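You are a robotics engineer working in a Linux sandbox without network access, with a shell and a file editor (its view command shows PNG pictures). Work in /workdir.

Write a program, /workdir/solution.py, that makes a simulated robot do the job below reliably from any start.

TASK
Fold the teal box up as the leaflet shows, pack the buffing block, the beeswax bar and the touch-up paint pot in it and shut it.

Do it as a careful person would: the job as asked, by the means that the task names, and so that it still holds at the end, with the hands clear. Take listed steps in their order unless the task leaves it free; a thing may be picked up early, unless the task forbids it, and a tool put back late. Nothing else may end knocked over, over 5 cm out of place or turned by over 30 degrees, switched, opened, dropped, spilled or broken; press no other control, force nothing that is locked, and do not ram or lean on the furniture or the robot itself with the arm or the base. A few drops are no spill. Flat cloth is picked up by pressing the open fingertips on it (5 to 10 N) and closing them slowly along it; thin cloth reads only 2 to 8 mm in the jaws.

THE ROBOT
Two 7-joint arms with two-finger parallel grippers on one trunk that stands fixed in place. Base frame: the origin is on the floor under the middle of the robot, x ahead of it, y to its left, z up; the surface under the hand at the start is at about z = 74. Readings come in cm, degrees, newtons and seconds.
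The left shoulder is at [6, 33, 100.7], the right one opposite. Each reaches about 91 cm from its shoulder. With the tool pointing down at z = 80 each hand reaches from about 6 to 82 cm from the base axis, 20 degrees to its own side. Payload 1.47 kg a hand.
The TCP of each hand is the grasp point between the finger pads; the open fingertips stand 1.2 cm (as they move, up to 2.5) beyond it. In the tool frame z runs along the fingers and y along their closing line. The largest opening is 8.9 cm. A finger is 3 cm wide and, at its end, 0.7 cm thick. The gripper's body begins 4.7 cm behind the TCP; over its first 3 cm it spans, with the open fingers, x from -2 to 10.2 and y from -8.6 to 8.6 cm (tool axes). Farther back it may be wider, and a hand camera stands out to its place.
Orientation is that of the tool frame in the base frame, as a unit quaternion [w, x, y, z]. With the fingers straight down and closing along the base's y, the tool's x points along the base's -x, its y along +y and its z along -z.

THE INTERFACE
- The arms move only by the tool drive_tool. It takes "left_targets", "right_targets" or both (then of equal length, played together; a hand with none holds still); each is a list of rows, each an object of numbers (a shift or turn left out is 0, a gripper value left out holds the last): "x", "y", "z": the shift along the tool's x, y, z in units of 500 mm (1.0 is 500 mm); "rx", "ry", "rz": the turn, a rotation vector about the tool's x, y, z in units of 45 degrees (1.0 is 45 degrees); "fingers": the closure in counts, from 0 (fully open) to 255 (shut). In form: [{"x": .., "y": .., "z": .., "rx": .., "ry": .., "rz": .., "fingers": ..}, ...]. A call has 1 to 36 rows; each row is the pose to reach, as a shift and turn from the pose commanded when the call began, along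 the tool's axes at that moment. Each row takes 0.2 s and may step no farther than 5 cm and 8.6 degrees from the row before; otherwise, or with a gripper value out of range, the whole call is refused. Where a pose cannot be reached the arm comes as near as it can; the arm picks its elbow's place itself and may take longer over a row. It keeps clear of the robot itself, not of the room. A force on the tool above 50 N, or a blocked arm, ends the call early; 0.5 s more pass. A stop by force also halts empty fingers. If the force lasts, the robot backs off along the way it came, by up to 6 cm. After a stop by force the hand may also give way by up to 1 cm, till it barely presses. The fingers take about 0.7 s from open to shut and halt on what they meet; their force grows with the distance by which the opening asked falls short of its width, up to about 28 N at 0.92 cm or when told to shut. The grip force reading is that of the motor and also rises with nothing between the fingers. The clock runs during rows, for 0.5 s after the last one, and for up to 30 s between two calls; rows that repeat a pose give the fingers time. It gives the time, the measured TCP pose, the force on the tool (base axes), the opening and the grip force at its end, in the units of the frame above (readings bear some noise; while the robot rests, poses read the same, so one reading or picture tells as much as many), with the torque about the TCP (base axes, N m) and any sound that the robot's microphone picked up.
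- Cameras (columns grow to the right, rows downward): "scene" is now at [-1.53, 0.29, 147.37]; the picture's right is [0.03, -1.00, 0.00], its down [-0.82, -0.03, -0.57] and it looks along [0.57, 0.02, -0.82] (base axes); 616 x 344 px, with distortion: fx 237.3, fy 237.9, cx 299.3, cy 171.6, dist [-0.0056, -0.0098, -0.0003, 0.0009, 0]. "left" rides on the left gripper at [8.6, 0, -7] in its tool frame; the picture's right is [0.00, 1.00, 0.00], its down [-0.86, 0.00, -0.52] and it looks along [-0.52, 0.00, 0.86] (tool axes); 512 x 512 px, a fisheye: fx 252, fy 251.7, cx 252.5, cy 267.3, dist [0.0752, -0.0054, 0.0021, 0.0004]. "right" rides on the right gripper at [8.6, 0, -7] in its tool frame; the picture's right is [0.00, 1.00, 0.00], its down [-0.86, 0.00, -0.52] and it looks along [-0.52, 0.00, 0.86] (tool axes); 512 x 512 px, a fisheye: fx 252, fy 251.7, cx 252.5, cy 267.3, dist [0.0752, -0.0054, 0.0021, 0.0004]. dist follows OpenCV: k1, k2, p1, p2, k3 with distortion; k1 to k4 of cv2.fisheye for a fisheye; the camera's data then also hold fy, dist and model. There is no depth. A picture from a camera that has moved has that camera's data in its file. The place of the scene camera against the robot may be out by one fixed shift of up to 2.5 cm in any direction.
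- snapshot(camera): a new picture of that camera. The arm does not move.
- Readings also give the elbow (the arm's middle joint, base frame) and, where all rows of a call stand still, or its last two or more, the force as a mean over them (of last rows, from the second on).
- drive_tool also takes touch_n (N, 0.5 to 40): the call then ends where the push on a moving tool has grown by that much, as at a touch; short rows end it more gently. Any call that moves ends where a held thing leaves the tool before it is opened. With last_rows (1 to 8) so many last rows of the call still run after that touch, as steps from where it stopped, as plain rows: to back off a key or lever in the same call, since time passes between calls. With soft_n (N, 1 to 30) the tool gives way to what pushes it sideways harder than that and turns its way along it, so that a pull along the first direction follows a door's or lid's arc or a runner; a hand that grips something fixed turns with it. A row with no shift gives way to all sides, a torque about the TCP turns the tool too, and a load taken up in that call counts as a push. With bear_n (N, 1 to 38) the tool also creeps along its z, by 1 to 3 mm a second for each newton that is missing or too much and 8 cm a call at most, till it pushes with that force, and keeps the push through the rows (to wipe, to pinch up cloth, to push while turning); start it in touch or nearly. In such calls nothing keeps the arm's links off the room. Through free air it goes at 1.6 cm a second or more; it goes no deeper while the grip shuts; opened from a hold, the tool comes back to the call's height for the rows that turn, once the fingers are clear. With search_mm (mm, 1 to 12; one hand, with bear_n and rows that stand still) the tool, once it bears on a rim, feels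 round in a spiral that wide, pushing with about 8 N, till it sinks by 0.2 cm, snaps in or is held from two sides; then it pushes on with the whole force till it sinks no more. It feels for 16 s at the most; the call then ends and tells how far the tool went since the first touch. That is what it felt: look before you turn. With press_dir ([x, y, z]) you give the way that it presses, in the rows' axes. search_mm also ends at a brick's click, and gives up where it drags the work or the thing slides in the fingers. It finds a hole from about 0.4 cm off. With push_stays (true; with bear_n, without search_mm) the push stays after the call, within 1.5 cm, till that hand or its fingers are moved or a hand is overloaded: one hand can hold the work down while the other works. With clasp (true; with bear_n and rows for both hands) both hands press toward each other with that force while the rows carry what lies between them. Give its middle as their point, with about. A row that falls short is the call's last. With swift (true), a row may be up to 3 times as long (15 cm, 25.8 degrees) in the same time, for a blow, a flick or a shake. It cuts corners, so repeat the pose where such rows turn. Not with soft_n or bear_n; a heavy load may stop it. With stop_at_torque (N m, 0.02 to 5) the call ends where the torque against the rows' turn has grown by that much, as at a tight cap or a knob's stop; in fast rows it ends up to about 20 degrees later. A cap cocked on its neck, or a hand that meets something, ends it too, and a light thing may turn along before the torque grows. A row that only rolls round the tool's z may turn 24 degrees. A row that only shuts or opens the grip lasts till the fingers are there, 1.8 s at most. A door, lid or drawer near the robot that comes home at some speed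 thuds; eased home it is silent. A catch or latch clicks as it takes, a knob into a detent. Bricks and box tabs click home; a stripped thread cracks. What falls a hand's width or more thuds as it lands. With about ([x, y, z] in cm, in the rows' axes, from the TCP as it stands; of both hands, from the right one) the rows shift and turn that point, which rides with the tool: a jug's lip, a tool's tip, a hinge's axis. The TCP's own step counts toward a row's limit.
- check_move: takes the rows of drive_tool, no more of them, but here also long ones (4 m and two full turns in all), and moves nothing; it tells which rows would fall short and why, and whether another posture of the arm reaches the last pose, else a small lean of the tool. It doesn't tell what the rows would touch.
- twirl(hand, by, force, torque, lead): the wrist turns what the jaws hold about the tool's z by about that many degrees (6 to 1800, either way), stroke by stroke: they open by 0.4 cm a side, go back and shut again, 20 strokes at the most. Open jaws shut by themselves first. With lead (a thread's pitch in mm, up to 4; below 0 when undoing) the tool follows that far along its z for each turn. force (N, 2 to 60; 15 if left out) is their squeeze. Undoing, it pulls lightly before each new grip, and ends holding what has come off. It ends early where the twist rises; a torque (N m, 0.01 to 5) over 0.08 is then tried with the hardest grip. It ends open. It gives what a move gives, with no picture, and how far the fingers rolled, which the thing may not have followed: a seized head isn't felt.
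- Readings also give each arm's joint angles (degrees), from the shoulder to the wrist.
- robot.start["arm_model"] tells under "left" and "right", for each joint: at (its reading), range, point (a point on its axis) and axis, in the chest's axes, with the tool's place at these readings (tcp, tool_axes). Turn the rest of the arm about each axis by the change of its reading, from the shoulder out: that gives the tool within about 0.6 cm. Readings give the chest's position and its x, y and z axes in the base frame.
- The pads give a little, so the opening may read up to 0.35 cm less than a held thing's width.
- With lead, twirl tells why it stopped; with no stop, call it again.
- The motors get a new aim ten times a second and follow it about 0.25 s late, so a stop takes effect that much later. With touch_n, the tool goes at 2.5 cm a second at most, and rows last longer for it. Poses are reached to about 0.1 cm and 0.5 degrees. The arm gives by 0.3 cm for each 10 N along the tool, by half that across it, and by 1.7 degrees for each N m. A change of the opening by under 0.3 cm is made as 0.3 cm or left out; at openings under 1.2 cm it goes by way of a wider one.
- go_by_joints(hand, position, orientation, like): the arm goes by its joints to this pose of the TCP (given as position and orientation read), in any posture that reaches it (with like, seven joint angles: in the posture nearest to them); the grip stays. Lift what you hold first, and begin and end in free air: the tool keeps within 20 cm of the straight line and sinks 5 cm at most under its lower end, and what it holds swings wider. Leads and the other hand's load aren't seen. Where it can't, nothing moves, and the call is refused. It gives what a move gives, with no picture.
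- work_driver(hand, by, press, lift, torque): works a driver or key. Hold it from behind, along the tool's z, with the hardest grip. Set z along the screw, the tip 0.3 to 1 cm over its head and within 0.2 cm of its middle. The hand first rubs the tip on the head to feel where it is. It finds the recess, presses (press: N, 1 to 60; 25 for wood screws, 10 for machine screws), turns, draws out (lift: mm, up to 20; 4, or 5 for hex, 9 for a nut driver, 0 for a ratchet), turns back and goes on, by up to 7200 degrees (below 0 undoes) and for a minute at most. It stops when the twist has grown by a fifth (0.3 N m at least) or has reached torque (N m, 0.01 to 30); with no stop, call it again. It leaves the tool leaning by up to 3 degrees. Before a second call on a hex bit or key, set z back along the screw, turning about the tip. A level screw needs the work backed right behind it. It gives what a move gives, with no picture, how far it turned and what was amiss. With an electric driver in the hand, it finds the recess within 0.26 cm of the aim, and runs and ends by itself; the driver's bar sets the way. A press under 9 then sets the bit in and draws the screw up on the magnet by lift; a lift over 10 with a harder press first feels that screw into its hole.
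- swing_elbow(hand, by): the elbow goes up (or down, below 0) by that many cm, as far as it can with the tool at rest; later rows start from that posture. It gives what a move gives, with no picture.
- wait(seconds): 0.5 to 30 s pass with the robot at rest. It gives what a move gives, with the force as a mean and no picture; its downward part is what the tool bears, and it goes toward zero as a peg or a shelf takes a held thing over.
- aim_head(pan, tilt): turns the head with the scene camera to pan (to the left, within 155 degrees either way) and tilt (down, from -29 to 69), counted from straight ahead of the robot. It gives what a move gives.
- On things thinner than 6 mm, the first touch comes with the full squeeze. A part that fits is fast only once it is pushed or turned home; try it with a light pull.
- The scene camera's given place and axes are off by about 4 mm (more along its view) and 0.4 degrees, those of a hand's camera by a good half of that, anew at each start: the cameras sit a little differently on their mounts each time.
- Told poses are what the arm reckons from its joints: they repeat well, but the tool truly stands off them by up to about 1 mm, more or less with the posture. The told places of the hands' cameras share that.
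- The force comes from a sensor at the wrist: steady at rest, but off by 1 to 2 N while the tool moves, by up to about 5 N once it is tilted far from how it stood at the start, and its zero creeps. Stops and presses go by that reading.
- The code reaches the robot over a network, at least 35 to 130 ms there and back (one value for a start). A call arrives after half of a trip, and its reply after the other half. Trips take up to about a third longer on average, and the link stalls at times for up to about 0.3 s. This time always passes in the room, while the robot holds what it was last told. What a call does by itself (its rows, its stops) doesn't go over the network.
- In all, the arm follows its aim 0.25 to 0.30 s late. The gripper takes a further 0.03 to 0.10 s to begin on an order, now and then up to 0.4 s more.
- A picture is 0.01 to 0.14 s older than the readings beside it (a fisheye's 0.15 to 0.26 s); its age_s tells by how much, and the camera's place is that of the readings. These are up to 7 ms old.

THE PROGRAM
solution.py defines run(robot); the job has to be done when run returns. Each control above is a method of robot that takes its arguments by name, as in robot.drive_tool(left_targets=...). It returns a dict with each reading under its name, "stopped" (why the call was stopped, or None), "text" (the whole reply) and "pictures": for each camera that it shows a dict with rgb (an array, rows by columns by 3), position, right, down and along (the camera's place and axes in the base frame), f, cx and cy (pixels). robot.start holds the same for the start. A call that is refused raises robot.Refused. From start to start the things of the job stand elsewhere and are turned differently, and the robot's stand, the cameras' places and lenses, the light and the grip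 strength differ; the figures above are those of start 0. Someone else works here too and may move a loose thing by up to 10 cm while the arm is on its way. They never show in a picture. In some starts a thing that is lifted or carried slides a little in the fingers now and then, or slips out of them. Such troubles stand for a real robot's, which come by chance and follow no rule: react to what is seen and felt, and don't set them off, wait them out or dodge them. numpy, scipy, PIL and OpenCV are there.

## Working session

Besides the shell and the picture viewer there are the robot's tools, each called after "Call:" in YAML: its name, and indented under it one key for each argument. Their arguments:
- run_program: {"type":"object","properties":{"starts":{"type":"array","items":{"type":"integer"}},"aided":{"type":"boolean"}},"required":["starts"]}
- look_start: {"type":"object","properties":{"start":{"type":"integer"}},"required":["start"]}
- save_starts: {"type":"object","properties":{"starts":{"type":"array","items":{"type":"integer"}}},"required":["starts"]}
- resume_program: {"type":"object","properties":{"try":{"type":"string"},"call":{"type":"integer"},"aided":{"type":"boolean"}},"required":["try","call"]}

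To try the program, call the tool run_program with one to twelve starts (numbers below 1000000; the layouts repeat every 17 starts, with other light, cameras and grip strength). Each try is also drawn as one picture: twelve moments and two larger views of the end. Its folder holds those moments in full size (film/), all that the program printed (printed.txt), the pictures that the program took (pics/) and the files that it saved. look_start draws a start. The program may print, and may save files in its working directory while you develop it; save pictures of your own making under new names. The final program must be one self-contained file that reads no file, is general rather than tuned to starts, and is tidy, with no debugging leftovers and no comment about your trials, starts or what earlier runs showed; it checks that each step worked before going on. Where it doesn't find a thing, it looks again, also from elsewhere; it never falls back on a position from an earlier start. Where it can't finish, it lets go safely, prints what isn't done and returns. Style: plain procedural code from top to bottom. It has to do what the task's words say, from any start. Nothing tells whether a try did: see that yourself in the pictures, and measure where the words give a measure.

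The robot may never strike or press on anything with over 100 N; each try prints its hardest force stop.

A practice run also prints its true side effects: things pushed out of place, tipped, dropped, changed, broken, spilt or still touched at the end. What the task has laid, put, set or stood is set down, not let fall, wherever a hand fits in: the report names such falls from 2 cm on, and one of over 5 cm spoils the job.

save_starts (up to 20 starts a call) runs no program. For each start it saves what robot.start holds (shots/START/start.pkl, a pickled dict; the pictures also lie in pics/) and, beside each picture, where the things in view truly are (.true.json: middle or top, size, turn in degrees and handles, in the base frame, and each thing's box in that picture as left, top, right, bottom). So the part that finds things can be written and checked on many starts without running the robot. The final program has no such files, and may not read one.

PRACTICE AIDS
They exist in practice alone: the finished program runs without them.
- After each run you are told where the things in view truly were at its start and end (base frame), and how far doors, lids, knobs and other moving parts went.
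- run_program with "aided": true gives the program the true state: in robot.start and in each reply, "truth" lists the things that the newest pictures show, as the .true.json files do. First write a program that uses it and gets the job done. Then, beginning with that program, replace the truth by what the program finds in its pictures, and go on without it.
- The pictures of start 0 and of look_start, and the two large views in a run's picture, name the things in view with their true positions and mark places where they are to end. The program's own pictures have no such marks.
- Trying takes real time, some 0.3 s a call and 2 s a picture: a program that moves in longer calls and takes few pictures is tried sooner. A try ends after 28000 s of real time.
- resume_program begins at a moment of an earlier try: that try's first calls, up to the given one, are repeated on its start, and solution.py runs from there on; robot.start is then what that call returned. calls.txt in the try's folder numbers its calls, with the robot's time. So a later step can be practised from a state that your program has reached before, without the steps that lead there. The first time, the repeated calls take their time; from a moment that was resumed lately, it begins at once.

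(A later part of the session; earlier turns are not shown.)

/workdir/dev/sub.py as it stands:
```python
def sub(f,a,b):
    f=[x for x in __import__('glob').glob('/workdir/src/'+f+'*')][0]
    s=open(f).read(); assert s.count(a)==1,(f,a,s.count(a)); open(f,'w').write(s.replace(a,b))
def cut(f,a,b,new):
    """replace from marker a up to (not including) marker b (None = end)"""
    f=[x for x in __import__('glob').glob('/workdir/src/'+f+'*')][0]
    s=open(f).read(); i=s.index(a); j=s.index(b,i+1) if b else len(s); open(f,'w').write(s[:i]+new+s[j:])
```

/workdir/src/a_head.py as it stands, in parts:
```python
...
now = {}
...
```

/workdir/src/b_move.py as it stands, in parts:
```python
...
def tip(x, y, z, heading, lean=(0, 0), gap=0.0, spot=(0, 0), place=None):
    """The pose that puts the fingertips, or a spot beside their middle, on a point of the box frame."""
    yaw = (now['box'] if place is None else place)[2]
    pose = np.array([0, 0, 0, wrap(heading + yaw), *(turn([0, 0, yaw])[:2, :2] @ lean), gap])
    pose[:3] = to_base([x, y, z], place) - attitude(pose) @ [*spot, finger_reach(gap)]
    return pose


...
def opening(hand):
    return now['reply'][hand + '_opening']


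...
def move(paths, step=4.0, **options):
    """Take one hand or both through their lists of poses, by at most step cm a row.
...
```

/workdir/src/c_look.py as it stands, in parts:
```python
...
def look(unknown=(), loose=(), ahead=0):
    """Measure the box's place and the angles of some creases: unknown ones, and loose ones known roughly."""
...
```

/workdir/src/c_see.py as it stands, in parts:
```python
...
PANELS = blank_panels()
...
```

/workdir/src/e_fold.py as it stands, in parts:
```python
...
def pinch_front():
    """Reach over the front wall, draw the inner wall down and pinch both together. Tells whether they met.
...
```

```bash
cd /workdir; cat src/c_goods.py src/c_look.py src/c_see.py
```

```text
def good_score(view, name, centre, size, cell, angles, height):
    """The best place for a good's top within size cm of centre: score, x, y and the way of its long side.
    The score is how much brighter than its surroundings the top is, all round."""
    length, width, _, _ = GOODS[name]
    span = np.arange(-size - 5, size + 5, cell)
    x, y = np.meshgrid(centre[0] + span, centre[1] + span, indexing='ij')
    pixels = project(view, np.dstack([x, y, np.full_like(x, now['table'] + height)]))
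    rgb = sample(view['rgb'], pixels)
    light = np.log(rgb[..., 0] + rgb[..., 1] + 20)
    yellow = (rgb[..., 0] - rgb[..., 2]) / (rgb.sum(axis=2) + 20)
    allowed = (np.hypot(x - centre[0], y - centre[1]) < size) & (pixels[..., 1] < 400)
    reach = np.arange(-int(5 / cell), int(5 / cell) + 1) * cell
    kx, ky = np.meshgrid(reach, reach, indexing='ij')
    best = (-1, 0, 0, 0)
    for angle in angles if length > width else [0]:
        u, v = kx * cos(angle) + ky * sin(angle), ky * cos(angle) - kx * sin(angle)
        if length > width:
            sides = [(s * u - length / 2, abs(v) < width / 2 - 0.2) for s in (-1, 1)]
            sides += [(s * v - width / 2, abs(u) < length / 2 - 0.2) for s in (-1, 1)]
        else:
            sides = [(np.hypot(u, v) - width / 2, part) for part in (u > abs(v), -u > abs(v), v > abs(u), -v > abs(u))]
        contrasts = []
        for outside, part in sides:
            inner, outer = (np.maximum(0.25 - abs(outside + shift), 0) * part for shift in (0.25, -0.25))
            contrasts.append(cv2.filter2D(light, -1, inner / inner.sum() - outer / outer.sum()))
        core = (abs(u) < length / 2 - 0.7) & (abs(v) < width / 2 - 0.7)
        is_white = cv2.filter2D(yellow, -1, core / core.sum()) < 0.065
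        score = (0.7 * np.min(contrasts, axis=0) + 0.3 * np.mean(contrasts, axis=0))
        score *= allowed & (is_white != (name == 'buffing block'))
        k = score.argmax()
        best = max(best, (score.flat[k], x.flat[k], y.flat[k], angle))
    return best


def take_view(hand):
    return make_view(hand, now['robot'].snapshot(camera=hand)['pictures'][hand])


def views_from(poses):
    move({hand: [pose] for hand, pose in poses.items()})
    pause(0.5)
    return [take_view(hand) for hand in poses]


def box_points():
    frames = folded_panels(now['box'], now['folds'])
    return np.vstack([panel[3] @ frames[name][0].T + frames[name][1] for name, panel in PANELS.items()])


def beside_box(shift, height):
    """Poses left and right of the box from which both cameras see all of it."""
    low, high = box_points().min(axis=0), box_points().max(axis=0)
    place = [*(low + high)[:2] / 2, -90]
    across = min((high[1] - low[1]) / 2, 15)
    return {hand: tip(across * SIDE[hand], shift, height, 90 - 90 * SIDE[hand], (12 * SIDE[hand], 0), place=place)
            for hand in HANDS}


def over_table(x=43):
    """Poses from which both cameras see the whole table."""
    z = now['table'] + 34
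    return {'left': np.array([x, 26, z, 90, 0, 14, 0]), 'right': np.array([x, -16, z, -90, 0, -10, 0])}


def scan_creases(views, names):
    """Set each of these creases to the angle at which the box covers the most teal and the least wood."""
    for name in names:
        angles = np.arange(-18, 121, 6)
        scores = [agreement(views, now['box'], dict(now['folds'], **{name: angle})) for angle in angles]
        now['folds'][name] = angles[np.argmax(scores - 2 * np.abs(angles - now['folds'][name]))]


def find_flat_blank():
    """Look at the table from above, from several places if need be, until the flat blank is found."""
    raise_hands(12)
    for x in (43, 33, 53):
        views = views_from(over_table(x))
        try:
            search_box(views)
        except Trouble:
            continue
        if fit_box(views) > 0.6:
            return views
    raise Trouble('the flat box is not to be seen')


def look(unknown=(), loose=(), ahead=0):
    """Measure the box's place and the angles of some creases: unknown ones, and loose ones known roughly."""
    height = max(box_points()[:, 2].max() - now['table'] + 4, 15)
    raise_hands(height - 1)
    expected = dict(now['folds'])
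    for attempt, (shift, rise) in enumerate(((0, 0), (-6, 8), (4, 14))):
        views = views_from(beside_box(ahead + shift, height + rise))
        now['folds'] = dict(expected)
        if attempt:
            search_box(views)
        for _ in range(2):
            now['box'] = climb(views, now['box'])[1]
            scan_creases(views, unknown)
            share = fit_box(views, [*unknown, *loose])
        if share > 0.7:
            return views
    raise Trouble('the box does not look as it should')


def calibrate():
    """Find how the hand cameras sit on their mounts, from views of the flat blank with the wrists turned."""
    views = look()
    views += views_from({hand: tip(12 * SIDE[hand], 5, 17, 90, (10 * SIDE[hand], 0)) for hand in HANDS})
    views += views_from({hand: tip(16 * SIDE[hand], 4, 15, 90 + 90 * SIDE[hand], (25 * SIDE[hand], 0))
                         for hand in HANDS})
    before = now['mounts']
    if fit_box(views, mounts=True) < 0.85:
        now['mounts'] = before


# ---------------------------------------------------------------- seeing

def blank_panels():
    """All panels: parent, crease point, crease axis, points round the outline and their outward normals."""
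    panels = {}
    for name, (parent, crease, outward, outline) in HALF_BLANK.items():
        for hand in HANDS if '*' in name else ['right']:
            mirror = np.array([SIDE[hand], 1, 0])
            corners = np.array([(x, y, 0) for x, y in outline])
            if '*' not in name:
                corners = np.vstack([corners, corners[::-1] * [-1, 1, 0]])
            points, normals = [], []
            for a, b in zip(corners, np.roll(corners, -1, axis=0)):
                length = np.linalg.norm(b - a)
                for k, share in enumerate(np.linspace(0, 1, int(length / 0.8) + 2, endpoint=False)):
                    points.append(a + share * (b - a))
                    normals.append(np.cross(b - a, [0, 0, 1]) / length * (k > 0))
            panels[name.replace('*', hand)] = (
                parent and parent.replace('*', hand), np.array([*crease, 0]) * mirror,
                np.cross(np.array([*outward, 0]) * mirror, [0, 0, 1]), points * mirror, normals * mirror)
    return panels


PANELS = blank_panels()


def folded_panels(place, folds):
    """Each panel's rotation and shift from the flat blank into the base frame."""
    frames = {None: (turn([0, 0, place[2]]), to_base([0, 0, CARD / 2], place))}
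    for name, (parent, crease, axis, _, _) in PANELS.items():
        rotation, shift = frames[parent]
        if folds[name]:
            bend = turn(axis * folds[name])
            rotation, shift = rotation @ bend, shift + rotation @ (crease - bend @ crease)
        frames[name] = rotation, shift
    return frames


def make_view(hand, picture):
    """A hand camera's picture, balanced on the gripper's white body, with its teal and its wood marked."""
    rgb = cv2.GaussianBlur(picture['rgb'].astype(np.float32), (0, 0), 0.8)
    white = np.median(rgb[-45:-15, 190:320].reshape(-1, 3), axis=0)
    rgb *= white.mean() / white
    cyan = (rgb[..., 1] + rgb[..., 2]) / 2 - rgb[..., 0]
    hue = cyan / (rgb.sum(axis=2) + 30)
    return dict(picture, hand=hand, rgb=rgb, cyan=cyan, teal=hue > 0.08, wood=hue < -0.04)


def camera(view, mounts=None):
    """The camera's place and its axes (as columns), corrected for how it sits on its mount."""
    mount = (mounts or now['mounts'])[view['hand']]
    axes = np.column_stack([view['right'], view['down'], view['along']])
    return view['position'] + axes @ mount[:3], axes @ turn(mount[3:])


def project(view, points, mounts=None):
    place, axes = camera(view, mounts)
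    seen = (points - place) @ axes
    radius = np.hypot(seen[..., 0], seen[..., 1]) + 1e-9
    angle = np.arctan2(radius, seen[..., 2])
    angle *= np.polyval([*view['dist'][3::-1], 1], angle ** 2)
    return seen[..., :2] * (angle / radius)[..., None] * [view['f'], view['fy']] + [view['cx'], view['cy']]


def sample(image, pixels):
    pixels = pixels.astype(np.float32)
    return cv2.remap(image.astype(np.float32), pixels[..., 0], pixels[..., 1], cv2.INTER_LINEAR)


def faces(view, frames):
    """The outline of the face that each panel shows to the camera."""
    outlines = []
    for name, panel in PANELS.items():
        rotation, shift = frames[name]
        facing = np.sign((view['position'] - shift) @ rotation[:, 2])
        outlines.append((panel[3] + [0, 0, facing * CARD / 2]) @ rotation.T + shift)
    return outlines


def silhouette(view, frames):
    mask = np.zeros(view['teal'].shape, np.uint8)
    outlines = faces(view, frames)
    pixels = np.round(project(view, np.vstack(outlines)) * 8).astype(np.int32)
    for polygon in np.split(pixels, np.cumsum([len(outline) for outline in outlines])[:-1]):
        cv2.fillPoly(mask, [polygon], 1, shift=3)
    return mask > 0


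def agreement(views, place, folds):
    """Teal pixels less wood pixels that the box would cover."""
    frames = folded_panels(place, folds)
    masks = [silhouette(view, frames) for view in views]
    return sum(np.count_nonzero(mask & view['teal']) - np.count_nonzero(mask & view['wood'])
               for mask, view in zip(masks, views))


def climb(views, place):
    """Shift and turn the box from a rough place until it covers the most teal."""
    best = agreement(views, place, now['folds'])
    for step in (3, 1.5, 0.7):
        moved = True
        while moved:
            moved = False
            for change in np.vstack([np.diag([1, 1, 4]), np.diag([-1, -1, -4])]) * step:
                score = agreement(views, place + change, now['folds'])
                if score > best:
                    best, place, moved = score, place + change, True
    return best, place


def table_map(view, image, height=0.0):
    """An image laid onto a level plane, in half-centimetre cells, and the cells' x and y."""
    x, y = np.meshgrid(np.arange(10, 100, 0.5), np.arange(-50, 70, 0.5), indexing='ij')
    return sample(image, project(view, np.dstack([x, y, np.full_like(x, now['table'] + height)]))), x, y


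def search_box(views):
    """Find the box anywhere on the table, starting from the largest teal patch."""
    teal = False
    for view in views:
        seen, x, y = table_map(view, view['teal'])
        teal = teal | (seen > 0.5)
    count, labels, stats, _ = cv2.connectedComponentsWithStats(teal.astype(np.uint8))
    if count < 2 or stats[1:, cv2.CC_STAT_AREA].max() < 500:
        raise Trouble('the box is not in view')
    patch = labels == 1 + stats[1:, cv2.CC_STAT_AREA].argmax()
    places = [np.array([x[patch].mean() + 5 * sin(yaw), y[patch].mean() - 5 * cos(yaw), yaw])
              for yaw in range(-180, 180, 20)]
    places.sort(key=lambda place: -agreement(views, place, now['folds']))
    now['box'] = max((climb(views, place) for place in places[:5]), key=lambda found: found[0])[1]


def match_edges(view, reach):
    """For the model's silhouette points: which lie near a teal-to-wood edge, that edge's pixels and normals,
    and the share of the points in sight that found one."""
    frames = folded_panels(now['box'], now['folds'])
    points = np.vstack(faces(view, frames))
    outward = np.vstack([panel[4] @ frames[name][0].T for name, panel in PANELS.items()])
    along = np.vstack([np.cross([0, 0, 1], panel[4]) @ frames[name][0].T for name, panel in PANELS.items()])
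    pixels = project(view, points)
    normals = (project(view, points + 0.1 * along) - pixels)[:, ::-1] * [1, -1]
    normals *= np.sign(np.sum(normals * (project(view, points + 0.1 * outward) - pixels), axis=1))[:, None]
    normals /= np.linalg.norm(normals, axis=1)[:, None] + 1e-9
    offsets = np.arange(-reach - 3, reach + 3.1, 0.5)
    lines = pixels[:, None] + normals[:, None] * offsets[:, None]
    covered, teal, wood, cyan = (sample(image, lines) for image in
                                 (silhouette(view, frames), view['teal'], view['wood'], view['cyan']))
    middle = len(offsets) // 2
    on_rim = (covered[:, middle + 5:middle + 14].max(axis=1) < 0.5) & (covered[:, middle - 5] > 0.5)
    step = (cyan[:, 3:-9] - cyan[:, 9:-3]) * (teal[:, :-12] > 0.5) * (wood[:, 12:] > 0.5)
    weight = np.maximum(step - 0.7 * step.max(axis=1)[:, None], 0) * (
        np.abs(np.arange(step.shape[1]) - step.argmax(axis=1)[:, None]) < 5)
    found = on_rim & (step.max(axis=1) > 0)
    in_sight = on_rim & ((wood[:, middle - 5] > 0.5) | (teal[:, middle + 5] > 0.5) | found)
    offset = (weight[found] @ offsets[6:-6]) / weight[found].sum(axis=1)
    return found, pixels[found] + normals[found] * offset[:, None], normals[found], in_sight


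def fit_box(views, loose=(), mounts=False):
    """Fit the box's place, the loose creases and, if asked, the cameras' mounts to the edges seen.
    Gives the share of the outline in sight that fits."""
    first = np.concatenate([now['box'], [now['folds'][name] for name in loose],
                            *(now['mounts'][hand] for hand in HANDS if mounts)])
    spread = np.array([2, 2, 8] + [2] * len(loose) + [0.05, 0.05, 0.05, 0.06, 0.06, 0.06] * 2 * mounts)

    def unpack(values):
        return (values[:3], dict(now['folds'], **dict(zip(loose, values[3:]))),
                dict(zip(HANDS, values[-12:].reshape(2, 6))) if mounts else now['mounts'])

    def errors(values):
        place, folds, mounted = unpack(values)
        frames = folded_panels(place, folds)
        return np.concatenate([(values - first) / spread * 0.5] + [
            np.sum((project(view, np.vstack(faces(view, frames))[found], mounted) - pixels) * normals, axis=1)
            for view, (found, pixels, normals, _) in zip(views, matches)])

    values = first
    for reach in (14, 8, 4, 4):
        matches = [match_edges(view, reach) for view in views]
        values = least_squares(errors, values, loss='soft_l1', f_scale=reach / 6, x_scale=spread, max_nfev=8).x
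        now['box'], now['folds'], now['mounts'] = unpack(values)
    fitting = np.count_nonzero(np.abs(errors(values)[len(values):]) < 2.5)
    return fitting / max(sum(match[3].sum() for match in matches), 40)
```

```bash
cd /workdir; cat src/d_place.py src/e_fold.py src/g_run.py
```

```text
# ---------------------------------------------------------------- laying the blank straight

WORK_YAW = -82
MIDDLE = np.array([0, 6.25, 0])


def measure_room(views):
    """Find the table's front edge, the foot of the leaflet, and how far the goods and their board reach left."""
    table, paper = False, False
    for view in views:
        bright = view['rgb'].mean(axis=2)
        white = ~view['wood'] & ~view['teal'] & (bright > 0.85 * np.median(bright[view['wood']]))
        white[420:] = False
        seen, x, y = table_map(view, view['wood'] | view['teal'])
        table, paper = table | (seen > 0.5), paper | (table_map(view, white)[0] > 0.5)
    now['edge'] = x[np.argmax(table[:, (y[0] > -25) & (y[0] < 55)].mean(axis=1) > 0.7), 0]
    paper = (paper & (x > now['edge'] + 40) & (y > -30)).astype(np.uint8)
    paper = cv2.morphologyEx(paper, cv2.MORPH_CLOSE, np.ones((5, 5), np.uint8))
    count, labels, stats, _ = cv2.connectedComponentsWithStats(paper)
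    sheets = [k for k in range(1, count) if stats[k, cv2.CC_STAT_AREA] > 300]
    now['far'] = x[np.isin(labels, sheets)].min() if sheets else now['edge'] + 52
    now['right'] = max(now['goods'][name][1] for name in GOODS) + 8


def free_place(yaw):
    """Where the blank, turned so, lies clear of the leaflet and leaves a finger's room beside the board."""
    outline = (np.vstack([panel[3] for panel in PANELS.values()]) - MIDDLE) @ turn([0, 0, yaw]).T
    middle = [min(max(now['edge'] + 21, 49), now['far'] - 2.5 - outline[:, 0].max()),
              max(17, now['right'] + 4.5 - outline[:, 1].min()), 0]
    return np.array([*(middle - turn([0, 0, yaw]) @ MIDDLE)[:2], yaw])


def feel_table():
    """Touch the blank's base to make sure of the table's height."""
    move({'left': [tip(0, 0, 12, 90 - now['box'][2]), tip(0, 0, 2, 90 - now['box'][2])]})
    if move({'left': [shifted('left', z=-4)]}, step=0.3, touch_n=3):
        raise Trouble('the table is not where it should be')
    error = felt_tip('left')[2] - CARD
    if abs(error) > 0.25:
        now['table'] += error


def drag_blank(way):
    """Slide the blank with a light press of both hands. The fingers slip a little, so they go farther."""
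    def both(along, z):
        place = [*(now['box'][:2] + along * way), -90]
        return {hand: tip(7.5 * SIDE[hand], 0, z, 90 - 90 * SIDE[hand], place=place) for hand in HANDS}
    move({hand: [both(0, 12)[hand], both(0, 1)[hand]] for hand in HANDS})
    move({hand: [both(0, -0.08)[hand]] for hand in HANDS}, step=0.5)
    move({hand: [both(1.2, -0.08)[hand]] for hand in HANDS}, step=1.2)


def turn_blank():
    """Hold the blank lightly between two fingers on opposite edges and carry it toward its working place."""
    start, wanted = now['box'], wrap(WORK_YAW - now['box'][2])
    choices = [(abs(np.clip(slant + wanted, -50, 50) - slant), way, slant)
               for way in (0, 90, 180, 270) for slant in [wrap(start[2] + way + 90)] if abs(slant) <= 52]
    _, way, slant = max(choices)
    total = np.clip(slant + wanted, -50, 50) - slant
    half, middle = (23.75, MIDDLE) if way % 180 else (13.45, [0, 2, 0])
    away = start - free_place(start[2])

    def finger(hand, share, clearance, z):
        place = free_place(start[2] + share * total) + away * max(1 - 2 * share, 0)
        x, y, _ = middle + SIDE[hand] * (half + 1.45 + clearance) * np.array([cos(way), sin(way), 0])
        return tip(x, y, z, way + 90 + 90 * SIDE[hand], place=place)
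    move({hand: [finger(hand, 0, 1, z) for z in (12, 1)] for hand in HANDS})
    move({hand: [finger(hand, 0, 1, 0.02), finger(hand, 0, -0.22, 0.02)] for hand in HANDS}, step=0.4)
    move({hand: [finger(hand, share, -0.22, 0.02) for share in np.linspace(0.1, 1, 19)] for hand in HANDS}, step=1.5)
    move({hand: [finger(hand, 1, 1, z) for z in (0.02, 12)] for hand in HANDS}, step=2)


def lay_blank_straight():
    """Bring the blank, with its lid away from the robot, to where both hands can work on it."""
    for _ in range(10):
        way = (free_place(now['box'][2]) - now['box'])[:2]
        if abs(wrap(WORK_YAW - now['box'][2])) < 5 and np.abs(way).max() < 1.5:
            return
        try:
            if way[0] < -1.5 or way[1] > 1.5:
                drag_blank(np.array([min(way[0], 0), max(way[1], -0.5 * way[0], 0)]))
            else:
                turn_blank()
        except Trouble as trouble:
            print('moving the blank:', trouble)
        find_flat_blank()
    raise Trouble('the blank could not be laid straight')


# ---------------------------------------------------------------- folding

# Panels that are lifted by their edge: the hand that does it, a point of the crease, the way outward,
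# the width, how hard the edge is squeezed, and the place and lean of the hand that holds the card down.
EDGES = {
    'left side': ('left', (-8.65, 0), 180, 4.8, 0.5, (4, 0), (12, 0)),
    'right side': ('right', (8.65, 0), 0, 4.8, 0.5, (-4, 0), (-12, 0)),
    'front wall': ('right', (4.7, -7.4), 270, 10.3, 0.35, (0, 3.5), (0, 15)),
    'left wing': ('left', (-8.2, 20.3), 180, 4.0, 0.65, (4, 20.3), (12, 0)),
    'right wing': ('right', (8.2, 20.3), 0, 4.0, 0.65, (-4, 20.3), (-12, 0)),
    'flap': ('left', (0, 26.05), 90, 3.95, 0.8, (0, 16), (0, -22)),
}


def hold_beside(name):
    hand, _, way, _, _, spot, lean = EDGES[name]
    heading = {0: 180, 90: 0, 180: 0, 270: 90}[way]
    hold_down(OTHER[hand], *spot, heading, lean)


def at_crease(name, out, z):
    """The pose that puts the foot of the fingers' flat side so far out from a panel's crease, at height z."""
    _, (x, y), way, *_ = EDGES[name]
    return tip(x + (out + 1.45) * cos(way), y + (out + 1.45) * sin(way), z, 90 if way == 270 else way)


def lift_edge(name, top):
    """Press the fingers' flat side against a panel's edge, so that it sticks there, and swing it up."""
    hand, _, _, width, squeeze, *_ = EDGES[name]
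    move({hand: [at_crease(name, width + 1, z) for z in (12, 2, 0.5, -0.15, -0.15)]})
    move({hand: [at_crease(name, width - 1.5 * squeeze, -0.15)]}, step=0.2)
    angles = np.array([5, 15, 25, 35, 45, top])
    radii = width - squeeze * np.array([1.85, 2.15, 2.15, 1.95, 1.45, 0.95])
    move({hand: [at_crease(name, r * cos(angle), r * sin(angle)) for r, angle in zip(radii, angles)]}, step=0.35)


def overfold(name, top, seconds):
    """Bend a panel well past where it is to stay, since card springs back by about half."""
    hand, _, _, width, *_ = EDGES[name]
    radius = 0.7 * width

    def on_face(angle):
        return at_crease(name, radius * cos(angle) + 0.15 * sin(angle), 0.1 + radius * sin(angle) - 0.15 * cos(angle))
    hold_beside(name)
    if now['folds'][name] < 25:
        lift_edge(name, 58)
    else:
        move({hand: [at_crease(name, width + 0.5, z) for z in (12, 1)]})
        move({hand: [at_crease(name, width * cos(angle), width * sin(angle) - 1.4) for angle in (35, 45, 60)]}, step=0.7)
    angles = np.linspace(75, top, 8)
    move({hand: [on_face(angle) for angle in [*angles, top, top]]}, step=0.6)
    pause(seconds)
    move({hand: [on_face(angle) for angle in angles[::-1]] + [at_crease(name, width, 3)]}, step=1.5)


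def crease(name, top, seconds, rest):
    """Fold a panel until it stays at about the rest angle by itself."""
    ears = [ear for ear, panel in PANELS.items() if panel[0] == name]
    for _ in range(5):
        try:
            overfold(name, top, seconds)
            now['folds'].update({ear: -22 for ear in ears}, **{name: rest})
        except Trouble as trouble:
            print(f'folding the {name}:', trouble)
        look([name], ears)
        if now['folds'][name] > rest - 15:
            return
    raise Trouble(f'the {name} does not stay folded')


def fold_ear(hand, end, top):
    """Sweep the front (-1) or back (1) ear of that hand's side into the box, round its crease."""
    def on_ear(angle, z=1.35, clearance=0.0):
        behind = 1.45 * abs(cos(angle)) + 0.7 * abs(sin(angle)) + 0.15 + clearance
        return tip(SIDE[hand] * (8.65 - 3.6 * sin(angle) + behind * cos(angle)),
                   end * (7.07 + 3.6 * cos(angle) + behind * sin(angle)), z, 90 - 90 * SIDE[hand])
    move({hand: [on_ear(-30, 8, 1), on_ear(-30, 1.35, 1)]})
    move({hand: [on_ear(angle) for angle in [*np.linspace(-30, top, 14), top, top]]}, step=1)
    move({hand: [on_ear(angle) for angle in np.linspace(top, 55, 8)] + [on_ear(55, 8)]}, step=2)


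def fold_ears(hand):
    """Fold both ears of one side in, and push that side upright again."""
    side, ears = f'{hand} side', {-1: f'{hand} front ear', 1: f'{hand} back ear'}
    for _ in range(4):
        try:
            hold_beside(side)
            for end, ear in ears.items():
                if now['folds'][ear] < 55:
                    fold_ear(hand, end, 174 if end < 0 else 180)
                    now['folds'][ear] = 90
            move({hand: [at_crease(side, out, z) for out, z in ((2.4, 8), (2.4, 2.5), (0, 2.5), (0, 2.5), (2.4, 2.5))]})
        except Trouble as trouble:
            print(f'folding the {hand} ears:', trouble)
        look(ears.values(), [side], -6)
        if min(now['folds'][ear] for ear in ears.values()) >= 55:
            return
    raise Trouble(f'the {hand} ears do not stay folded')


def raise_front():
    for _ in range(8):
        try:
            hold_beside('front wall')
            lift_edge('front wall', 70)
            move({'right': [at_crease('front wall', 4.6, 11.5), at_crease('front wall', 11.5, 11.5)]})
            now['folds']['front wall'] = 26
        except Trouble as trouble:
            print('lifting the front wall:', trouble)
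        look(['front wall'], ['wall top', 'inner wall'])
        if now['folds']['front wall'] > 17:
            return
    raise Trouble('the front wall does not come up')


def roll_front():
    """Push the front wall upright, and bend the inner wall over its top, with the shut fingers."""
    def finger(y, z, lean):
        return tip(1.5, y, z, 0, (0, -lean))
    move({'right': [finger(-19.5, 12, 0), finger(-19.5, 2, 0)]})
    rise = [finger(-7.4 - 10.3 * cos(angle) + 2 * sin(lean) - 1.25 * cos(lean) + 0.4 * (angle == 90),
                   0.15 + 10.3 * sin(angle) - 2 * cos(lean) - 1.25 * sin(lean), lean)
            for angle, lean in ((25, 0), (35, 4), (45, 9), (60, 15), (75, 15), (90, 15))]
    over = [finger(-7.4 + 3.5 * sin(angle) - behind * cos(angle), 5.05 + 3.5 * cos(angle) + behind * sin(angle), 15)
            for angle in (20, 45, 70, 90, 105) for behind in [0.15 + 0.7 * abs(cos(angle + 15))]]
    move({'right': rise + over + [finger(-5, 7, 15), finger(-9, 11, 15)]}, step=0.8)


def pinch_front():
    """Reach over the front wall, draw the inner wall down and pinch both together. Tells whether they met.
    The fingers rise as they close, so that the tabs clear the floor, and then push the tabs into their slots."""
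    def near_pad(y, z, lean, gap=4.4):
        return tip(1.5, y, z, 0, (0, -lean), gap, (0, gap / 2))
    move({'right': [near_pad(-18, 11, 10), near_pad(-18, 6.5, 10), near_pad(-15, 6.5, 20)]})
    move({'right': [near_pad(*point) for point in ((-13, 6, 25), (-11, 4.4, 31), (-9, 4.2, 31), (-7.6, 4.1, 30),
                                                  (-7.55, 3.5, 20), (-7.55, 2.5, 12), (-7.55, 1.6, 8))]}, step=0.5)
    for z, lean, gap in ((1.0, 5, 3.7), (0.7, 3, 3.0), (1.05, 2, 2.6), (1.4, 2, 2.2), (1.7, 1, 1.8), (1.9, 0, 1.4)):
        move({'right': [near_pad(-7.55, z, lean, gap)] * 3}, step=0.5)
    for z in (2.0, 1.2, 1.8):
        move({'right': [np.array([*near_pad(-7.55, z, 0, 1)[:6], 0])] * 4}, step=0.3)
    met = opening('right') < 1.3
    move({'right': [near_pad(-9.06, 2, 0, 4)] * 4})
    move({'right': [near_pad(-9.06, 6.5, 8, 4), near_pad(-11, 10, 8, 4)]})
    return met


def press_wall_top(x):
    move({'right': [tip(x, -6.95, z, 0) for z in (12, 5.8)]})
    move({'right': [tip(x, -6.95, z, 0) for z in (4.2, 4.2, 5.8)]}, step=0.2)


def lock_front():
    """Roll the front wall over the ears and press its tabs home."""
    for _ in range(4):
        met = False
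        try:
            hold_beside('front wall')
            roll_front()
            met = pinch_front()
        except Trouble as trouble:
            print('rolling the front wall:', trouble)
        now['folds'].update(zip(('front wall', 'wall top', 'inner wall'), (90, 85, 95) if met else (50, 55, 35)))
        look(['front wall'], ['left side', 'right side'] if met else ['wall top', 'inner wall'])
        if now['folds']['front wall'] > 80:
            break
    else:
        raise Trouble('the front wall does not stay up')
    now['folds'].update({name: 90 for name in PANELS if 'side' in name or 'front' in name})
    for x in (1.5, -4.7, 4.7):
        if now['clicks'] < 2:
            press_wall_top(x)
    if now['clicks'] < 2:
        print('the tabs were not both heard to click')


def grip_front(x=0.0, lean=0.0):
    """Take the front wall in the right hand."""
    move({'right': [tip(x, -7.07, z, 0, (lean, 0), 5) for z in (12, 8, 2.1)]})
    move({'right': [shifted('right', gap=0)] * 3})
    if not 0.6 < opening('right') < 1.4:
        raise Trouble('the front wall is not between the fingers')


def turn_box():
    """Turn the box by its front wall, so that the lid lies before the left hand and the front faces the right."""
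    for _ in range(4):
        x, y, yaw = now['box']
        if abs(yaw) < 8:
            return
        try:
            move({'left': [np.array([x, y + 35, now['table'] + 22, 90, 0, 0, 0])]})
            grip_front()
            places = [[x - 1, y, angle] for angle in np.linspace(yaw, 0, 12)]
            move({'right': [tip(0, -7.07, 2, 0, place=place) for place in places]}, step=1)
            now['box'] = np.array(places[-1])
        except Trouble as trouble:
            print('turning the box:', trouble)
        look()
    raise Trouble('the box could not be turned')


def behind_lid(y, z, lean):
    """The left hand's pose with the foot of its fingers' flat side at that point, behind the lid."""
    return tip(0, y, z, 90, (0, lean), spot=(-1.45, 0))


def under_lid_end(angle, lean):
    """Behind the lid's end, when lid and back wall stand at that angle."""
    return behind_lid(7.4 + 18.6 * cos(angle) - 3 * sin(lean), 18.6 * sin(angle) - 3 * cos(lean), lean)


def lift_lid_by_wing():
    """Swing the lid and the back wall up by the left wing, far enough to leave room for a finger beneath."""
    def on_wing(angle, gap=0.0, up=0.0):
        point = [0, 7.4, 0.15] + turn([angle, 0, 0]) @ [-8.1, 13.1, 1.1] + turn([angle - 20, 0, 0]) @ [0, 0, up]
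        return np.array([*tip(*point, 90, (5, 20 - angle))[:6], gap])
    move({'left': [on_wing(0, 4, up) for up in (11, 5, 0)] + [on_wing(0)] * 3})
    move({'left': [on_wing(angle) for angle in (10, 25, 40, 55, 40, 30)]}, step=1.5)
    move({'left': [on_wing(30, 4)] * 3 + [on_wing(30, 4, 6)]})


def raise_back():
    """Crease the back wall, so that it stands half upright with the lid."""
    for _ in range(4):
        try:
            grip_front(3, 25)
            if now['folds']['back wall'] < 12:
                lift_lid_by_wing()
            move({'left': [behind_lid(y, z, 0) for y, z in ((20, 22), (33, 20), (31, 3), (27, 3))]})
            path = [under_lid_end(angle, min(angle - 25, 20)) for angle in (25, 35, 45, 60, 75, 90, 100)]
            move({'left': path}, step=1)
            pause(3)
            move({'left': path[:0:-1] + [behind_lid(27, 9, 0), behind_lid(27, 22, 0)]}, step=2)
            now['folds'].update({'back wall': 42, 'lid': 7})
        except Trouble as trouble:
            print('raising the back wall:', trouble)
        look(['back wall', 'lid'], ['flap'])
        if now['folds']['back wall'] > 28:
            return
    raise Trouble('the back wall does not stay up')


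def fold_box():
    for hand in HANDS:
        crease(f'{hand} side', 158, 30, 90)
    for hand in HANDS:
        fold_ears(hand)
    raise_front()
    lock_front()
    for hand in HANDS:
        crease(f'{hand} wing', 185, 10, 97)
    turn_box()
    crease('flap', 115, 0.5, 55)
    raise_back()


def get_ready(robot):
    now.update(robot=robot, reply=robot.start, table=74.0, box=np.array([50.0, 15.0, -90.0]), goods={}, clicks=0,
               folds={name: 0 for name in PANELS}, mounts={hand: np.zeros(6) for hand in HANDS},
               pose={hand: np.zeros(7) for hand in HANDS})
    now['pose'] = {hand: measured(hand) for hand in HANDS}


def survey():
    for hand, pose in over_table().items():
        take_posture(hand, pose)
    views = find_flat_blank()
    for name in GOODS:
        now['goods'][name] = max(good_score(view, name, (50, -17), 30, 0.25, range(0, 180, 8), 0.9 + GOODS[name][2])
                                 for view in views[1:])[1:]
    measure_room(views)
    calibrate()
    feel_table()
```

```bash
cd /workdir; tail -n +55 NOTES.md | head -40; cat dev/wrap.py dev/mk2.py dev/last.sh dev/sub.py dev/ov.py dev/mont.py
```

```text
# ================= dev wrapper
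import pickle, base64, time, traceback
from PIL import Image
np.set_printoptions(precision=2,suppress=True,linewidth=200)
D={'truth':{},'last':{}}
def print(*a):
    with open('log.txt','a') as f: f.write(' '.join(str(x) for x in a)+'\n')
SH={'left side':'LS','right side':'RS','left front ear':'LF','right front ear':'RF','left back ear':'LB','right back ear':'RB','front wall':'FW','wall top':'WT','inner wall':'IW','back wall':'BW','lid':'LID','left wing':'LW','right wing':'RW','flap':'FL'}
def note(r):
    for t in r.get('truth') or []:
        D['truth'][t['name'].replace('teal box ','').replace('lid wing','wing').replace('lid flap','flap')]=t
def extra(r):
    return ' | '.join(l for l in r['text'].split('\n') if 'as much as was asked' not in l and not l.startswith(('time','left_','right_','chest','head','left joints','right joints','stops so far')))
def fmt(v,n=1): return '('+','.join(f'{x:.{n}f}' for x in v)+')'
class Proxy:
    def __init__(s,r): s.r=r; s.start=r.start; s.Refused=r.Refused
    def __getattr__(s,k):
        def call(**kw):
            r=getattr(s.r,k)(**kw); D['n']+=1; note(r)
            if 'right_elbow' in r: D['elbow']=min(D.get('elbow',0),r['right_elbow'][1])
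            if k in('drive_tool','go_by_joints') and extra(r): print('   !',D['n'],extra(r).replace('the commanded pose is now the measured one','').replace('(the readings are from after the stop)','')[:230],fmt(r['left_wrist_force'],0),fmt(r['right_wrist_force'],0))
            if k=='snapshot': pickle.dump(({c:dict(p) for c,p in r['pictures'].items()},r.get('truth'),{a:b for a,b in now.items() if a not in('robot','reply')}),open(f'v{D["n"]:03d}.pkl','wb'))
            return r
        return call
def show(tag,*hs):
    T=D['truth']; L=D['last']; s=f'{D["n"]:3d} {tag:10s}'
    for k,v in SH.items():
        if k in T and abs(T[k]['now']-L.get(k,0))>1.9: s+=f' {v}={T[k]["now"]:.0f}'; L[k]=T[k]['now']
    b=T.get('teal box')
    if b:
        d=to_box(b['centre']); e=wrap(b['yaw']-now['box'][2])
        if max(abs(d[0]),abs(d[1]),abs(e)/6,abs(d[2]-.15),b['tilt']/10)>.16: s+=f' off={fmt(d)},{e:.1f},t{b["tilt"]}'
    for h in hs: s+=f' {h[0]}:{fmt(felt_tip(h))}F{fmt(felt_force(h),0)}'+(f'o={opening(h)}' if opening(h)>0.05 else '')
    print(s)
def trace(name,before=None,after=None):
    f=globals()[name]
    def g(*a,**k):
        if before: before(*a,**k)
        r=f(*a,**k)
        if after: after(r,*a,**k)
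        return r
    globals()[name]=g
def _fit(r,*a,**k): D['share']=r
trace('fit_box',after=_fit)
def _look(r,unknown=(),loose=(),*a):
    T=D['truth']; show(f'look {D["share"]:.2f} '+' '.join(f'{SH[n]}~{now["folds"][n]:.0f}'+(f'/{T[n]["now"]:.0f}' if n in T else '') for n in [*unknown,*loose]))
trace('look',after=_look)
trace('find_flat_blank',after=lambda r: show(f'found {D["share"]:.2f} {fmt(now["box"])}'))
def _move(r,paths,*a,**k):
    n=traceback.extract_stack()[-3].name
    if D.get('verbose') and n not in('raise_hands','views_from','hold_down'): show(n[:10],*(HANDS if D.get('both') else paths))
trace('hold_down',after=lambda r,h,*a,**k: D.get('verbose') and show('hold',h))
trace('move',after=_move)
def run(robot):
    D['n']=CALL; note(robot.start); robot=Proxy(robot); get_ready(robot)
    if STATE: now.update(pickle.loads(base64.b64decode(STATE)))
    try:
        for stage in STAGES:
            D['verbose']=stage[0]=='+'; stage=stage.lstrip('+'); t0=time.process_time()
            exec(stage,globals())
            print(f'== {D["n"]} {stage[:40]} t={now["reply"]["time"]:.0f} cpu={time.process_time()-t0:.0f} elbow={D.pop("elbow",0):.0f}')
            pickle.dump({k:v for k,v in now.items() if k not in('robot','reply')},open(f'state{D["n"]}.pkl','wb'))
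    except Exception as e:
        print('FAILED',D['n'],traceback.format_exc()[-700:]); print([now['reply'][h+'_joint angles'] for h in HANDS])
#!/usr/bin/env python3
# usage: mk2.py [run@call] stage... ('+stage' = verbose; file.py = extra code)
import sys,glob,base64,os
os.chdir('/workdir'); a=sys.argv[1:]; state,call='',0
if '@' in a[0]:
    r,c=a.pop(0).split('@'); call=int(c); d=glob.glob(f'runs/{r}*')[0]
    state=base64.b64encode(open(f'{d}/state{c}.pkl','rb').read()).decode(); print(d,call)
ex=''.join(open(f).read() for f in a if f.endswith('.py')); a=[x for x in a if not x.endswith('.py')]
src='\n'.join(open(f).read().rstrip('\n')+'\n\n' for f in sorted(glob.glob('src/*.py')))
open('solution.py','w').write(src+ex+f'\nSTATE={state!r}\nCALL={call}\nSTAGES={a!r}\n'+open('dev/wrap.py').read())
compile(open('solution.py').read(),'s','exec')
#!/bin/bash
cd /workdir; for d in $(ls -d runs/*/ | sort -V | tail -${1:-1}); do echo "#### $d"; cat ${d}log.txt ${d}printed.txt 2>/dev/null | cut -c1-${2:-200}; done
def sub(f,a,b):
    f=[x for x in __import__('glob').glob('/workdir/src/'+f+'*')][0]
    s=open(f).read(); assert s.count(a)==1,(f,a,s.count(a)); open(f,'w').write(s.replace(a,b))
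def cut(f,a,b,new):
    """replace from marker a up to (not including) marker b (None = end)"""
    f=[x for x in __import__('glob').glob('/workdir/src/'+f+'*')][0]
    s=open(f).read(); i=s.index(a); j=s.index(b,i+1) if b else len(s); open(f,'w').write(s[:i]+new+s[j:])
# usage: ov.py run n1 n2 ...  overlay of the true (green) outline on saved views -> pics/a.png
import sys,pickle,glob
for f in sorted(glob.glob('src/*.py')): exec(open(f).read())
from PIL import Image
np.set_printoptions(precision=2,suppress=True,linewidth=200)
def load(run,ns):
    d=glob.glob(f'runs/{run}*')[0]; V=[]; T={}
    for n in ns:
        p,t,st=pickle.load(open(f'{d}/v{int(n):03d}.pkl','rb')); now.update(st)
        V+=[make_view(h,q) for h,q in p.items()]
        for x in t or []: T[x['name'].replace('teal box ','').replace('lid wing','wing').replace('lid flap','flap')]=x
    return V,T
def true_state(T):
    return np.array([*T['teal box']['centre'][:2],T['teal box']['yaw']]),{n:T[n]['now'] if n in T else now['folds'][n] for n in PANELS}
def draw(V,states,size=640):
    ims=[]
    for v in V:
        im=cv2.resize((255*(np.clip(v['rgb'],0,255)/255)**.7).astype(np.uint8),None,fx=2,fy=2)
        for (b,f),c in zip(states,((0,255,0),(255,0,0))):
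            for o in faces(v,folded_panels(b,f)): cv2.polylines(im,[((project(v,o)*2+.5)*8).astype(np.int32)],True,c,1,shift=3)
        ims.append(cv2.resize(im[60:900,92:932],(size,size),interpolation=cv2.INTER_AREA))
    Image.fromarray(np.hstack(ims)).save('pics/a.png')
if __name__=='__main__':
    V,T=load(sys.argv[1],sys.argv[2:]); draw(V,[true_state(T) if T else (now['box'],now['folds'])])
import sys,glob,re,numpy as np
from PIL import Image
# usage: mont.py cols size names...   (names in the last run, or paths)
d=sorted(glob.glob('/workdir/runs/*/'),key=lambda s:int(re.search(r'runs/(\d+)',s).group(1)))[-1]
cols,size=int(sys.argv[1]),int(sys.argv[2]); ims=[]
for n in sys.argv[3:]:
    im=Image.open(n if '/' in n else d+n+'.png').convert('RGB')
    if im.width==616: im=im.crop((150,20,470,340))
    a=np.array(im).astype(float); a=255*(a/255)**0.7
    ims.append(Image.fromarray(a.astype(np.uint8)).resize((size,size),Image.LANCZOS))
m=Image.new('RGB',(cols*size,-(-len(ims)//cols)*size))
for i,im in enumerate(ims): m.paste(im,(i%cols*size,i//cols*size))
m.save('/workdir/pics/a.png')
```

```bash
cd /workdir; cat dev/x_pinch.py; dev/last.sh 1; cat dev/e_shut.py | head -80; ls runs | tail -12
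```

```text
def near_pad(y, z, lean, gap=4.4):
    return tip(1.5, y, z, 0, (0, -lean), gap, (0, gap / 2))
def closing(steps,shuts):
    for z, lean, gap in steps:
        move({'right': [near_pad(-7.55, z, lean, gap)] * 3}, step=0.5)
    for z,lean in shuts:
        move({'right': [np.array([*near_pad(-7.55, z, lean, 1)[:6], 0])] * 4}, step=0.3)
    move({'right': [near_pad(-9.06, 2, 0, 4)] * 4})
    move({'right': [near_pad(-9.06, 6.5, 8, 4), near_pad(-11, 10, 8, 4)]})
def far_pad(angle, radius, lean):
    y, z = -6.76 + radius*cos(angle) + .15*sin(angle), 5.16 - radius*sin(angle) + .15*cos(angle)
    gap = (y + 7.55) / cos(lean)
    return near_pad(-7.55, z - gap*sin(lean), lean, gap)
def roll2():
    def finger(y, z, lean):
        return tip(1.5, y, z, 0, (0, -lean))
    move({'right': [finger(-19.5, 12, 0), finger(-19.5, 2, 0)]})
    rise = [finger(-7.4 - 10.3 * cos(angle) + 2 * sin(lean) - 1.25 * cos(lean) + 0.4 * (angle == 90),
                   0.15 + 10.3 * sin(angle) - 2 * cos(lean) - 1.25 * sin(lean), lean)
            for angle, lean in ((25, 0), (35, 4), (45, 9), (60, 15), (75, 15), (90, 15))]
    over = [finger(-7.4 + 3.5 * sin(angle) - behind * cos(angle), 5.05 + 3.5 * cos(angle) + behind * sin(angle), 15)
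            for angle in (20, 45, 70, 93) for behind in [0.15 + 0.7 * abs(cos(angle + 15))]]
    move({'right': rise + over}, step=0.8)
    move({'right': [finger(-5, 7, 15), finger(-9, 11, 15)]}, step=0.8)
def pinch2(path):
    g=5.3
    move({'right': [near_pad(-19, 11, 10,g), near_pad(-19, 6.5, 10,g), near_pad(-15.5, 6, 20,g)]})
    move({'right': [near_pad(*point,g) for point in ((-13.5, 5.6, 25), (-11, 4.4, 29), (-9, 4.2, 29), (-7.6, 4.1, 26))]}, step=0.5)
    for p in path: move({'right': [far_pad(*p)]*3}, step=.5)
def pinch3():
    move({'right': [near_pad(-18, 11, 10), near_pad(-18, 6.5, 10), near_pad(-15, 6.5, 20)]})
    move({'right': [near_pad(*point) for point in ((-13, 6, 25), (-11, 4.4, 31), (-9, 4.2, 31), (-7.6, 4.1, 30),
                                                  (-7.55, 3.5, 20), (-7.55, 2.5, 12), (-7.55, 1.6, 8))]}, step=0.5)
#### runs/062_start0/
== 163 now['pose']['left']=measured('left'); mo t=380 cpu=0 elbow=-14
164 closing    LS=90 RS=91 LF=90 RF=90 LB=91 RB=91 FW=90 WT=98 IW=41 r:(1.3,-5.7,1.5)F(-1,-2,4)o=3.71
165 closing    IW=49 r:(1.3,-5.9,1.1)F(-0,-2,6)o=3.23
166 closing    IW=52 r:(1.3,-5.9,0.4)F(-1,-1,4)o=3.23
167 closing    IW=58 r:(1.4,-6.2,0.3)F(-2,0,1)o=2.89
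168 closing    IW=62 off=(0.2,0.0,0.1),0.6,t0 r:(1.4,-6.3,0.3)F(-3,2,-0)o=2.58
169 closing    WT=92 IW=69 off=(0.2,-0.1,0.1),0.6,t0 r:(1.4,-6.4,0.3)F(-4,3,-2)o=2.48
170 closing    WT=77 IW=92 off=(0.2,-0.1,0.1),0.6,t0 r:(1.5,-6.7,0.3)F(-2,3,-3)o=1.84
171 closing    WT=71 IW=103 off=(0.2,-0.1,0.1),0.6,t0 r:(1.5,-7.0,0.4)F(-2,3,-2)o=1.43
172 closing    IW=110 off=(0.2,-0.1,0.1),0.6,t0 r:(1.5,-7.2,0.4)F(1,-3,-5)o=0.92
173 closing    off=(0.2,-0.1,0.3),0.6,t1 r:(1.5,-7.2,0.7)F(1,-3,-7)o=0.92
174 closing    BW=3 off=(0.2,-0.1,0.5),0.6,t3 r:(1.5,-7.2,1.1)F(-3,1,-12)o=0.99
175 closing    off=(0.2,-0.1,0.3),0.6,t1 r:(1.5,-7.2,0.6)F(2,-4,-6)o=0.92
176 closing    WT=76 IW=103 BW=0 off=(0.2,-0.2,0.1),0.6,t0 r:(1.5,-7.1,2.1)F(0,0,-0)o=4.05
177 closing    off=(0.2,-0.2,0.1),0.6,t0 r:(1.5,-9.0,10.4)F(-0,-0,-0)o=4.05
== 177 closing([(1,4,3.7),(.6,2,3.1),(.15,0,3.1 t=400 cpu=0 elbow=-20
def Qb(y,z,t=20): return tip((0,y,z),(0,-cs(t)[1],-cs(t)[0]),FAR,255,(-1.45,0,2.5))
def run(robot):
    begin(robot); boxframe(); show('start')
    def T(y,z,t=25,u=0): return tip((0,y,z),(-np.tan(np.radians(u)),np.tan(np.radians(t)),-1),(1,0,0),255,(0,-.7,2.5))
    def Fl(phi,th,r,t=25):
        c,s=cs(phi); a,b=cs(phi-th)
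        return T(7.4-13.85*c-r*a+.15*b,4.95+13.85*s+r*b+.15*a,t)
    one('right',[T(-9,9,25),T(-9,3,30,35),T(-7.7,3,30,35)],step=1); show('stop','right')
    one('left',[arcb(a,3,t) for a,t in ((35,0),(45,20),(60,20),(75,20),(90,20),(97,20))],step=1); show('push','left','right')
    for a in ((78,7,20),(60,6,10),(45,5,0),(33,4,0),(22,4,0)):
        one('left',[Lb(*a)],step=.4); show(f'shut {a[0]}','left','right')
    one('right',[T(-11,4,30,35),T(-12,10)],step=1); show('off','right')
    one('right',[T(-9,10.5),Fl(24,50,3)],step=.5); show('at','right')
    for th in (80,104,112,120):
        one('right',[Fl(24,th,2.8)],step=.3); show(f'th {th}','left','right')
    snap('right','r1')
    for phi,r in ((19,2.5),(15,2.1),(12,1.6)):
        drive(left=[Lb(phi-2,4,0)],right=[Fl(phi,122,r)],step=.3); show(f'phi {phi}','left','right')
    one('right',[shifted('right',(0,-2,1))],step=.5); show('away','left')
    one('right',[T(-8,10),T(-4,10)],step=1)
    for z in (7,6,5.5,5.1,4.8):
        one('right',[T(-4,z+.7)],step=.4); show(f'press {z}','right')
        if force('right')[2]>15: break
    one('left',[Lb(10,4,0,8)],step=1); show('left up','right')
    for z in (5.1,5.4,6,8):
        one('right',[T(-4,z+.7)],step=.4); show(f'up {z}','right')
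    wait(10); snap('scene','s0'); snap('right','r2'); show('end')
051_start7
052_start7
053_start7
054_start0
055_start0
056_start0
057_start0
058_start0
059_start0
060_start0
061_start0
062_start0
```

View /workdir/start0/pics/000_scene.png

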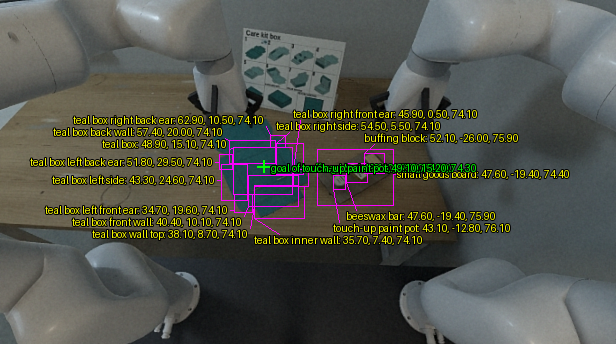

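```bash
cd /workdir; cat > /tmp/e.py <<'EOF'
import sys; sys.path.insert(0,'dev')
from sub import *
cut('e_','def pinch_front','def press_wall_top','''def pinch_front():
    """Reach over the front wall, draw the inner wall down and pinch both together. Tells whether they met."""
    def near_pad(y, z, lean, gap=4.4):
        return tip(1.5, y, z, 0, (0, -lean), gap, (0, gap / 2))
    move({'right': [near_pad(-18, 11, 10), near_pad(-18, 6.5, 10), near_pad(-15, 6.5, 20)]})
    move({'right': [near_pad(*point) for point in ((-13, 6, 25), (-11, 4.4, 31), (-9, 4.2, 31), (-7.6, 4.1, 30),
                                                  (-7.55, 3.5, 20), (-7.55, 2.5, 12), (-7.55, 1.6, 8))]}, step=0.5)
    for z, lean, gap in ((1.0, 4, 3.7), (0.6, 2, 3.1), (0.15, 0, 3.1), (0.2, 0, 2.7), (0.25, 0, 2.3), (0.3, 0, 1.9),
                         (0.35, 0, 1.5), (0.4, 0, 1.1)):
        move({'right': [near_pad(-7.55, z, lean, gap)] * 3}, step=0.5)
    for z in (0.4, 1.0, 1.6, 0.6):
        move({'right': [np.array([*near_pad(-7.55, z, 0, 1)[:6], 0])] * 4}, step=0.3)
        met = opening('right') < 1.3
        if met:
            break
    move({'right': [near_pad(-9.06, 1, 0, 4)] * 4})
    move({'right': [near_pad(-9.06, 6.5, 8, 4), near_pad(-11, 10, 8, 4)]})
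    return met


''')
sub('e_',"10.3, 0.35, (0, 3.5), (0, 15))","10.3, 0.35, (0, 4.2), (0, 15))")
sub('e_',"""        look(['front wall'], ['left side', 'right side'] if met else ['wall top', 'inner wall'])
        if now['folds']['front wall'] > 80:""","""        look(['front wall'], [] if met else ['wall top', 'inner wall'])
        if now['folds']['front wall'] > 78:""")
sub('e_',"""    now['folds'].update({name: 90 for name in PANELS if 'side' in name or 'front' in name})
""","""    now['folds'].update({name: 90 for name in PANELS if 'side' in name or 'front' in name})
    look()
""")
EOF
python3 /tmp/e.py; python3 dev/mk2.py 057@151 "+lock_front()" "crease('left wing',185,10,97)" "crease('right wing',185,10,97)" "+turn_box()" "+crease('flap',115,0.5,55)" "+raise_back()"
```

```text
runs/057_start0 151
```

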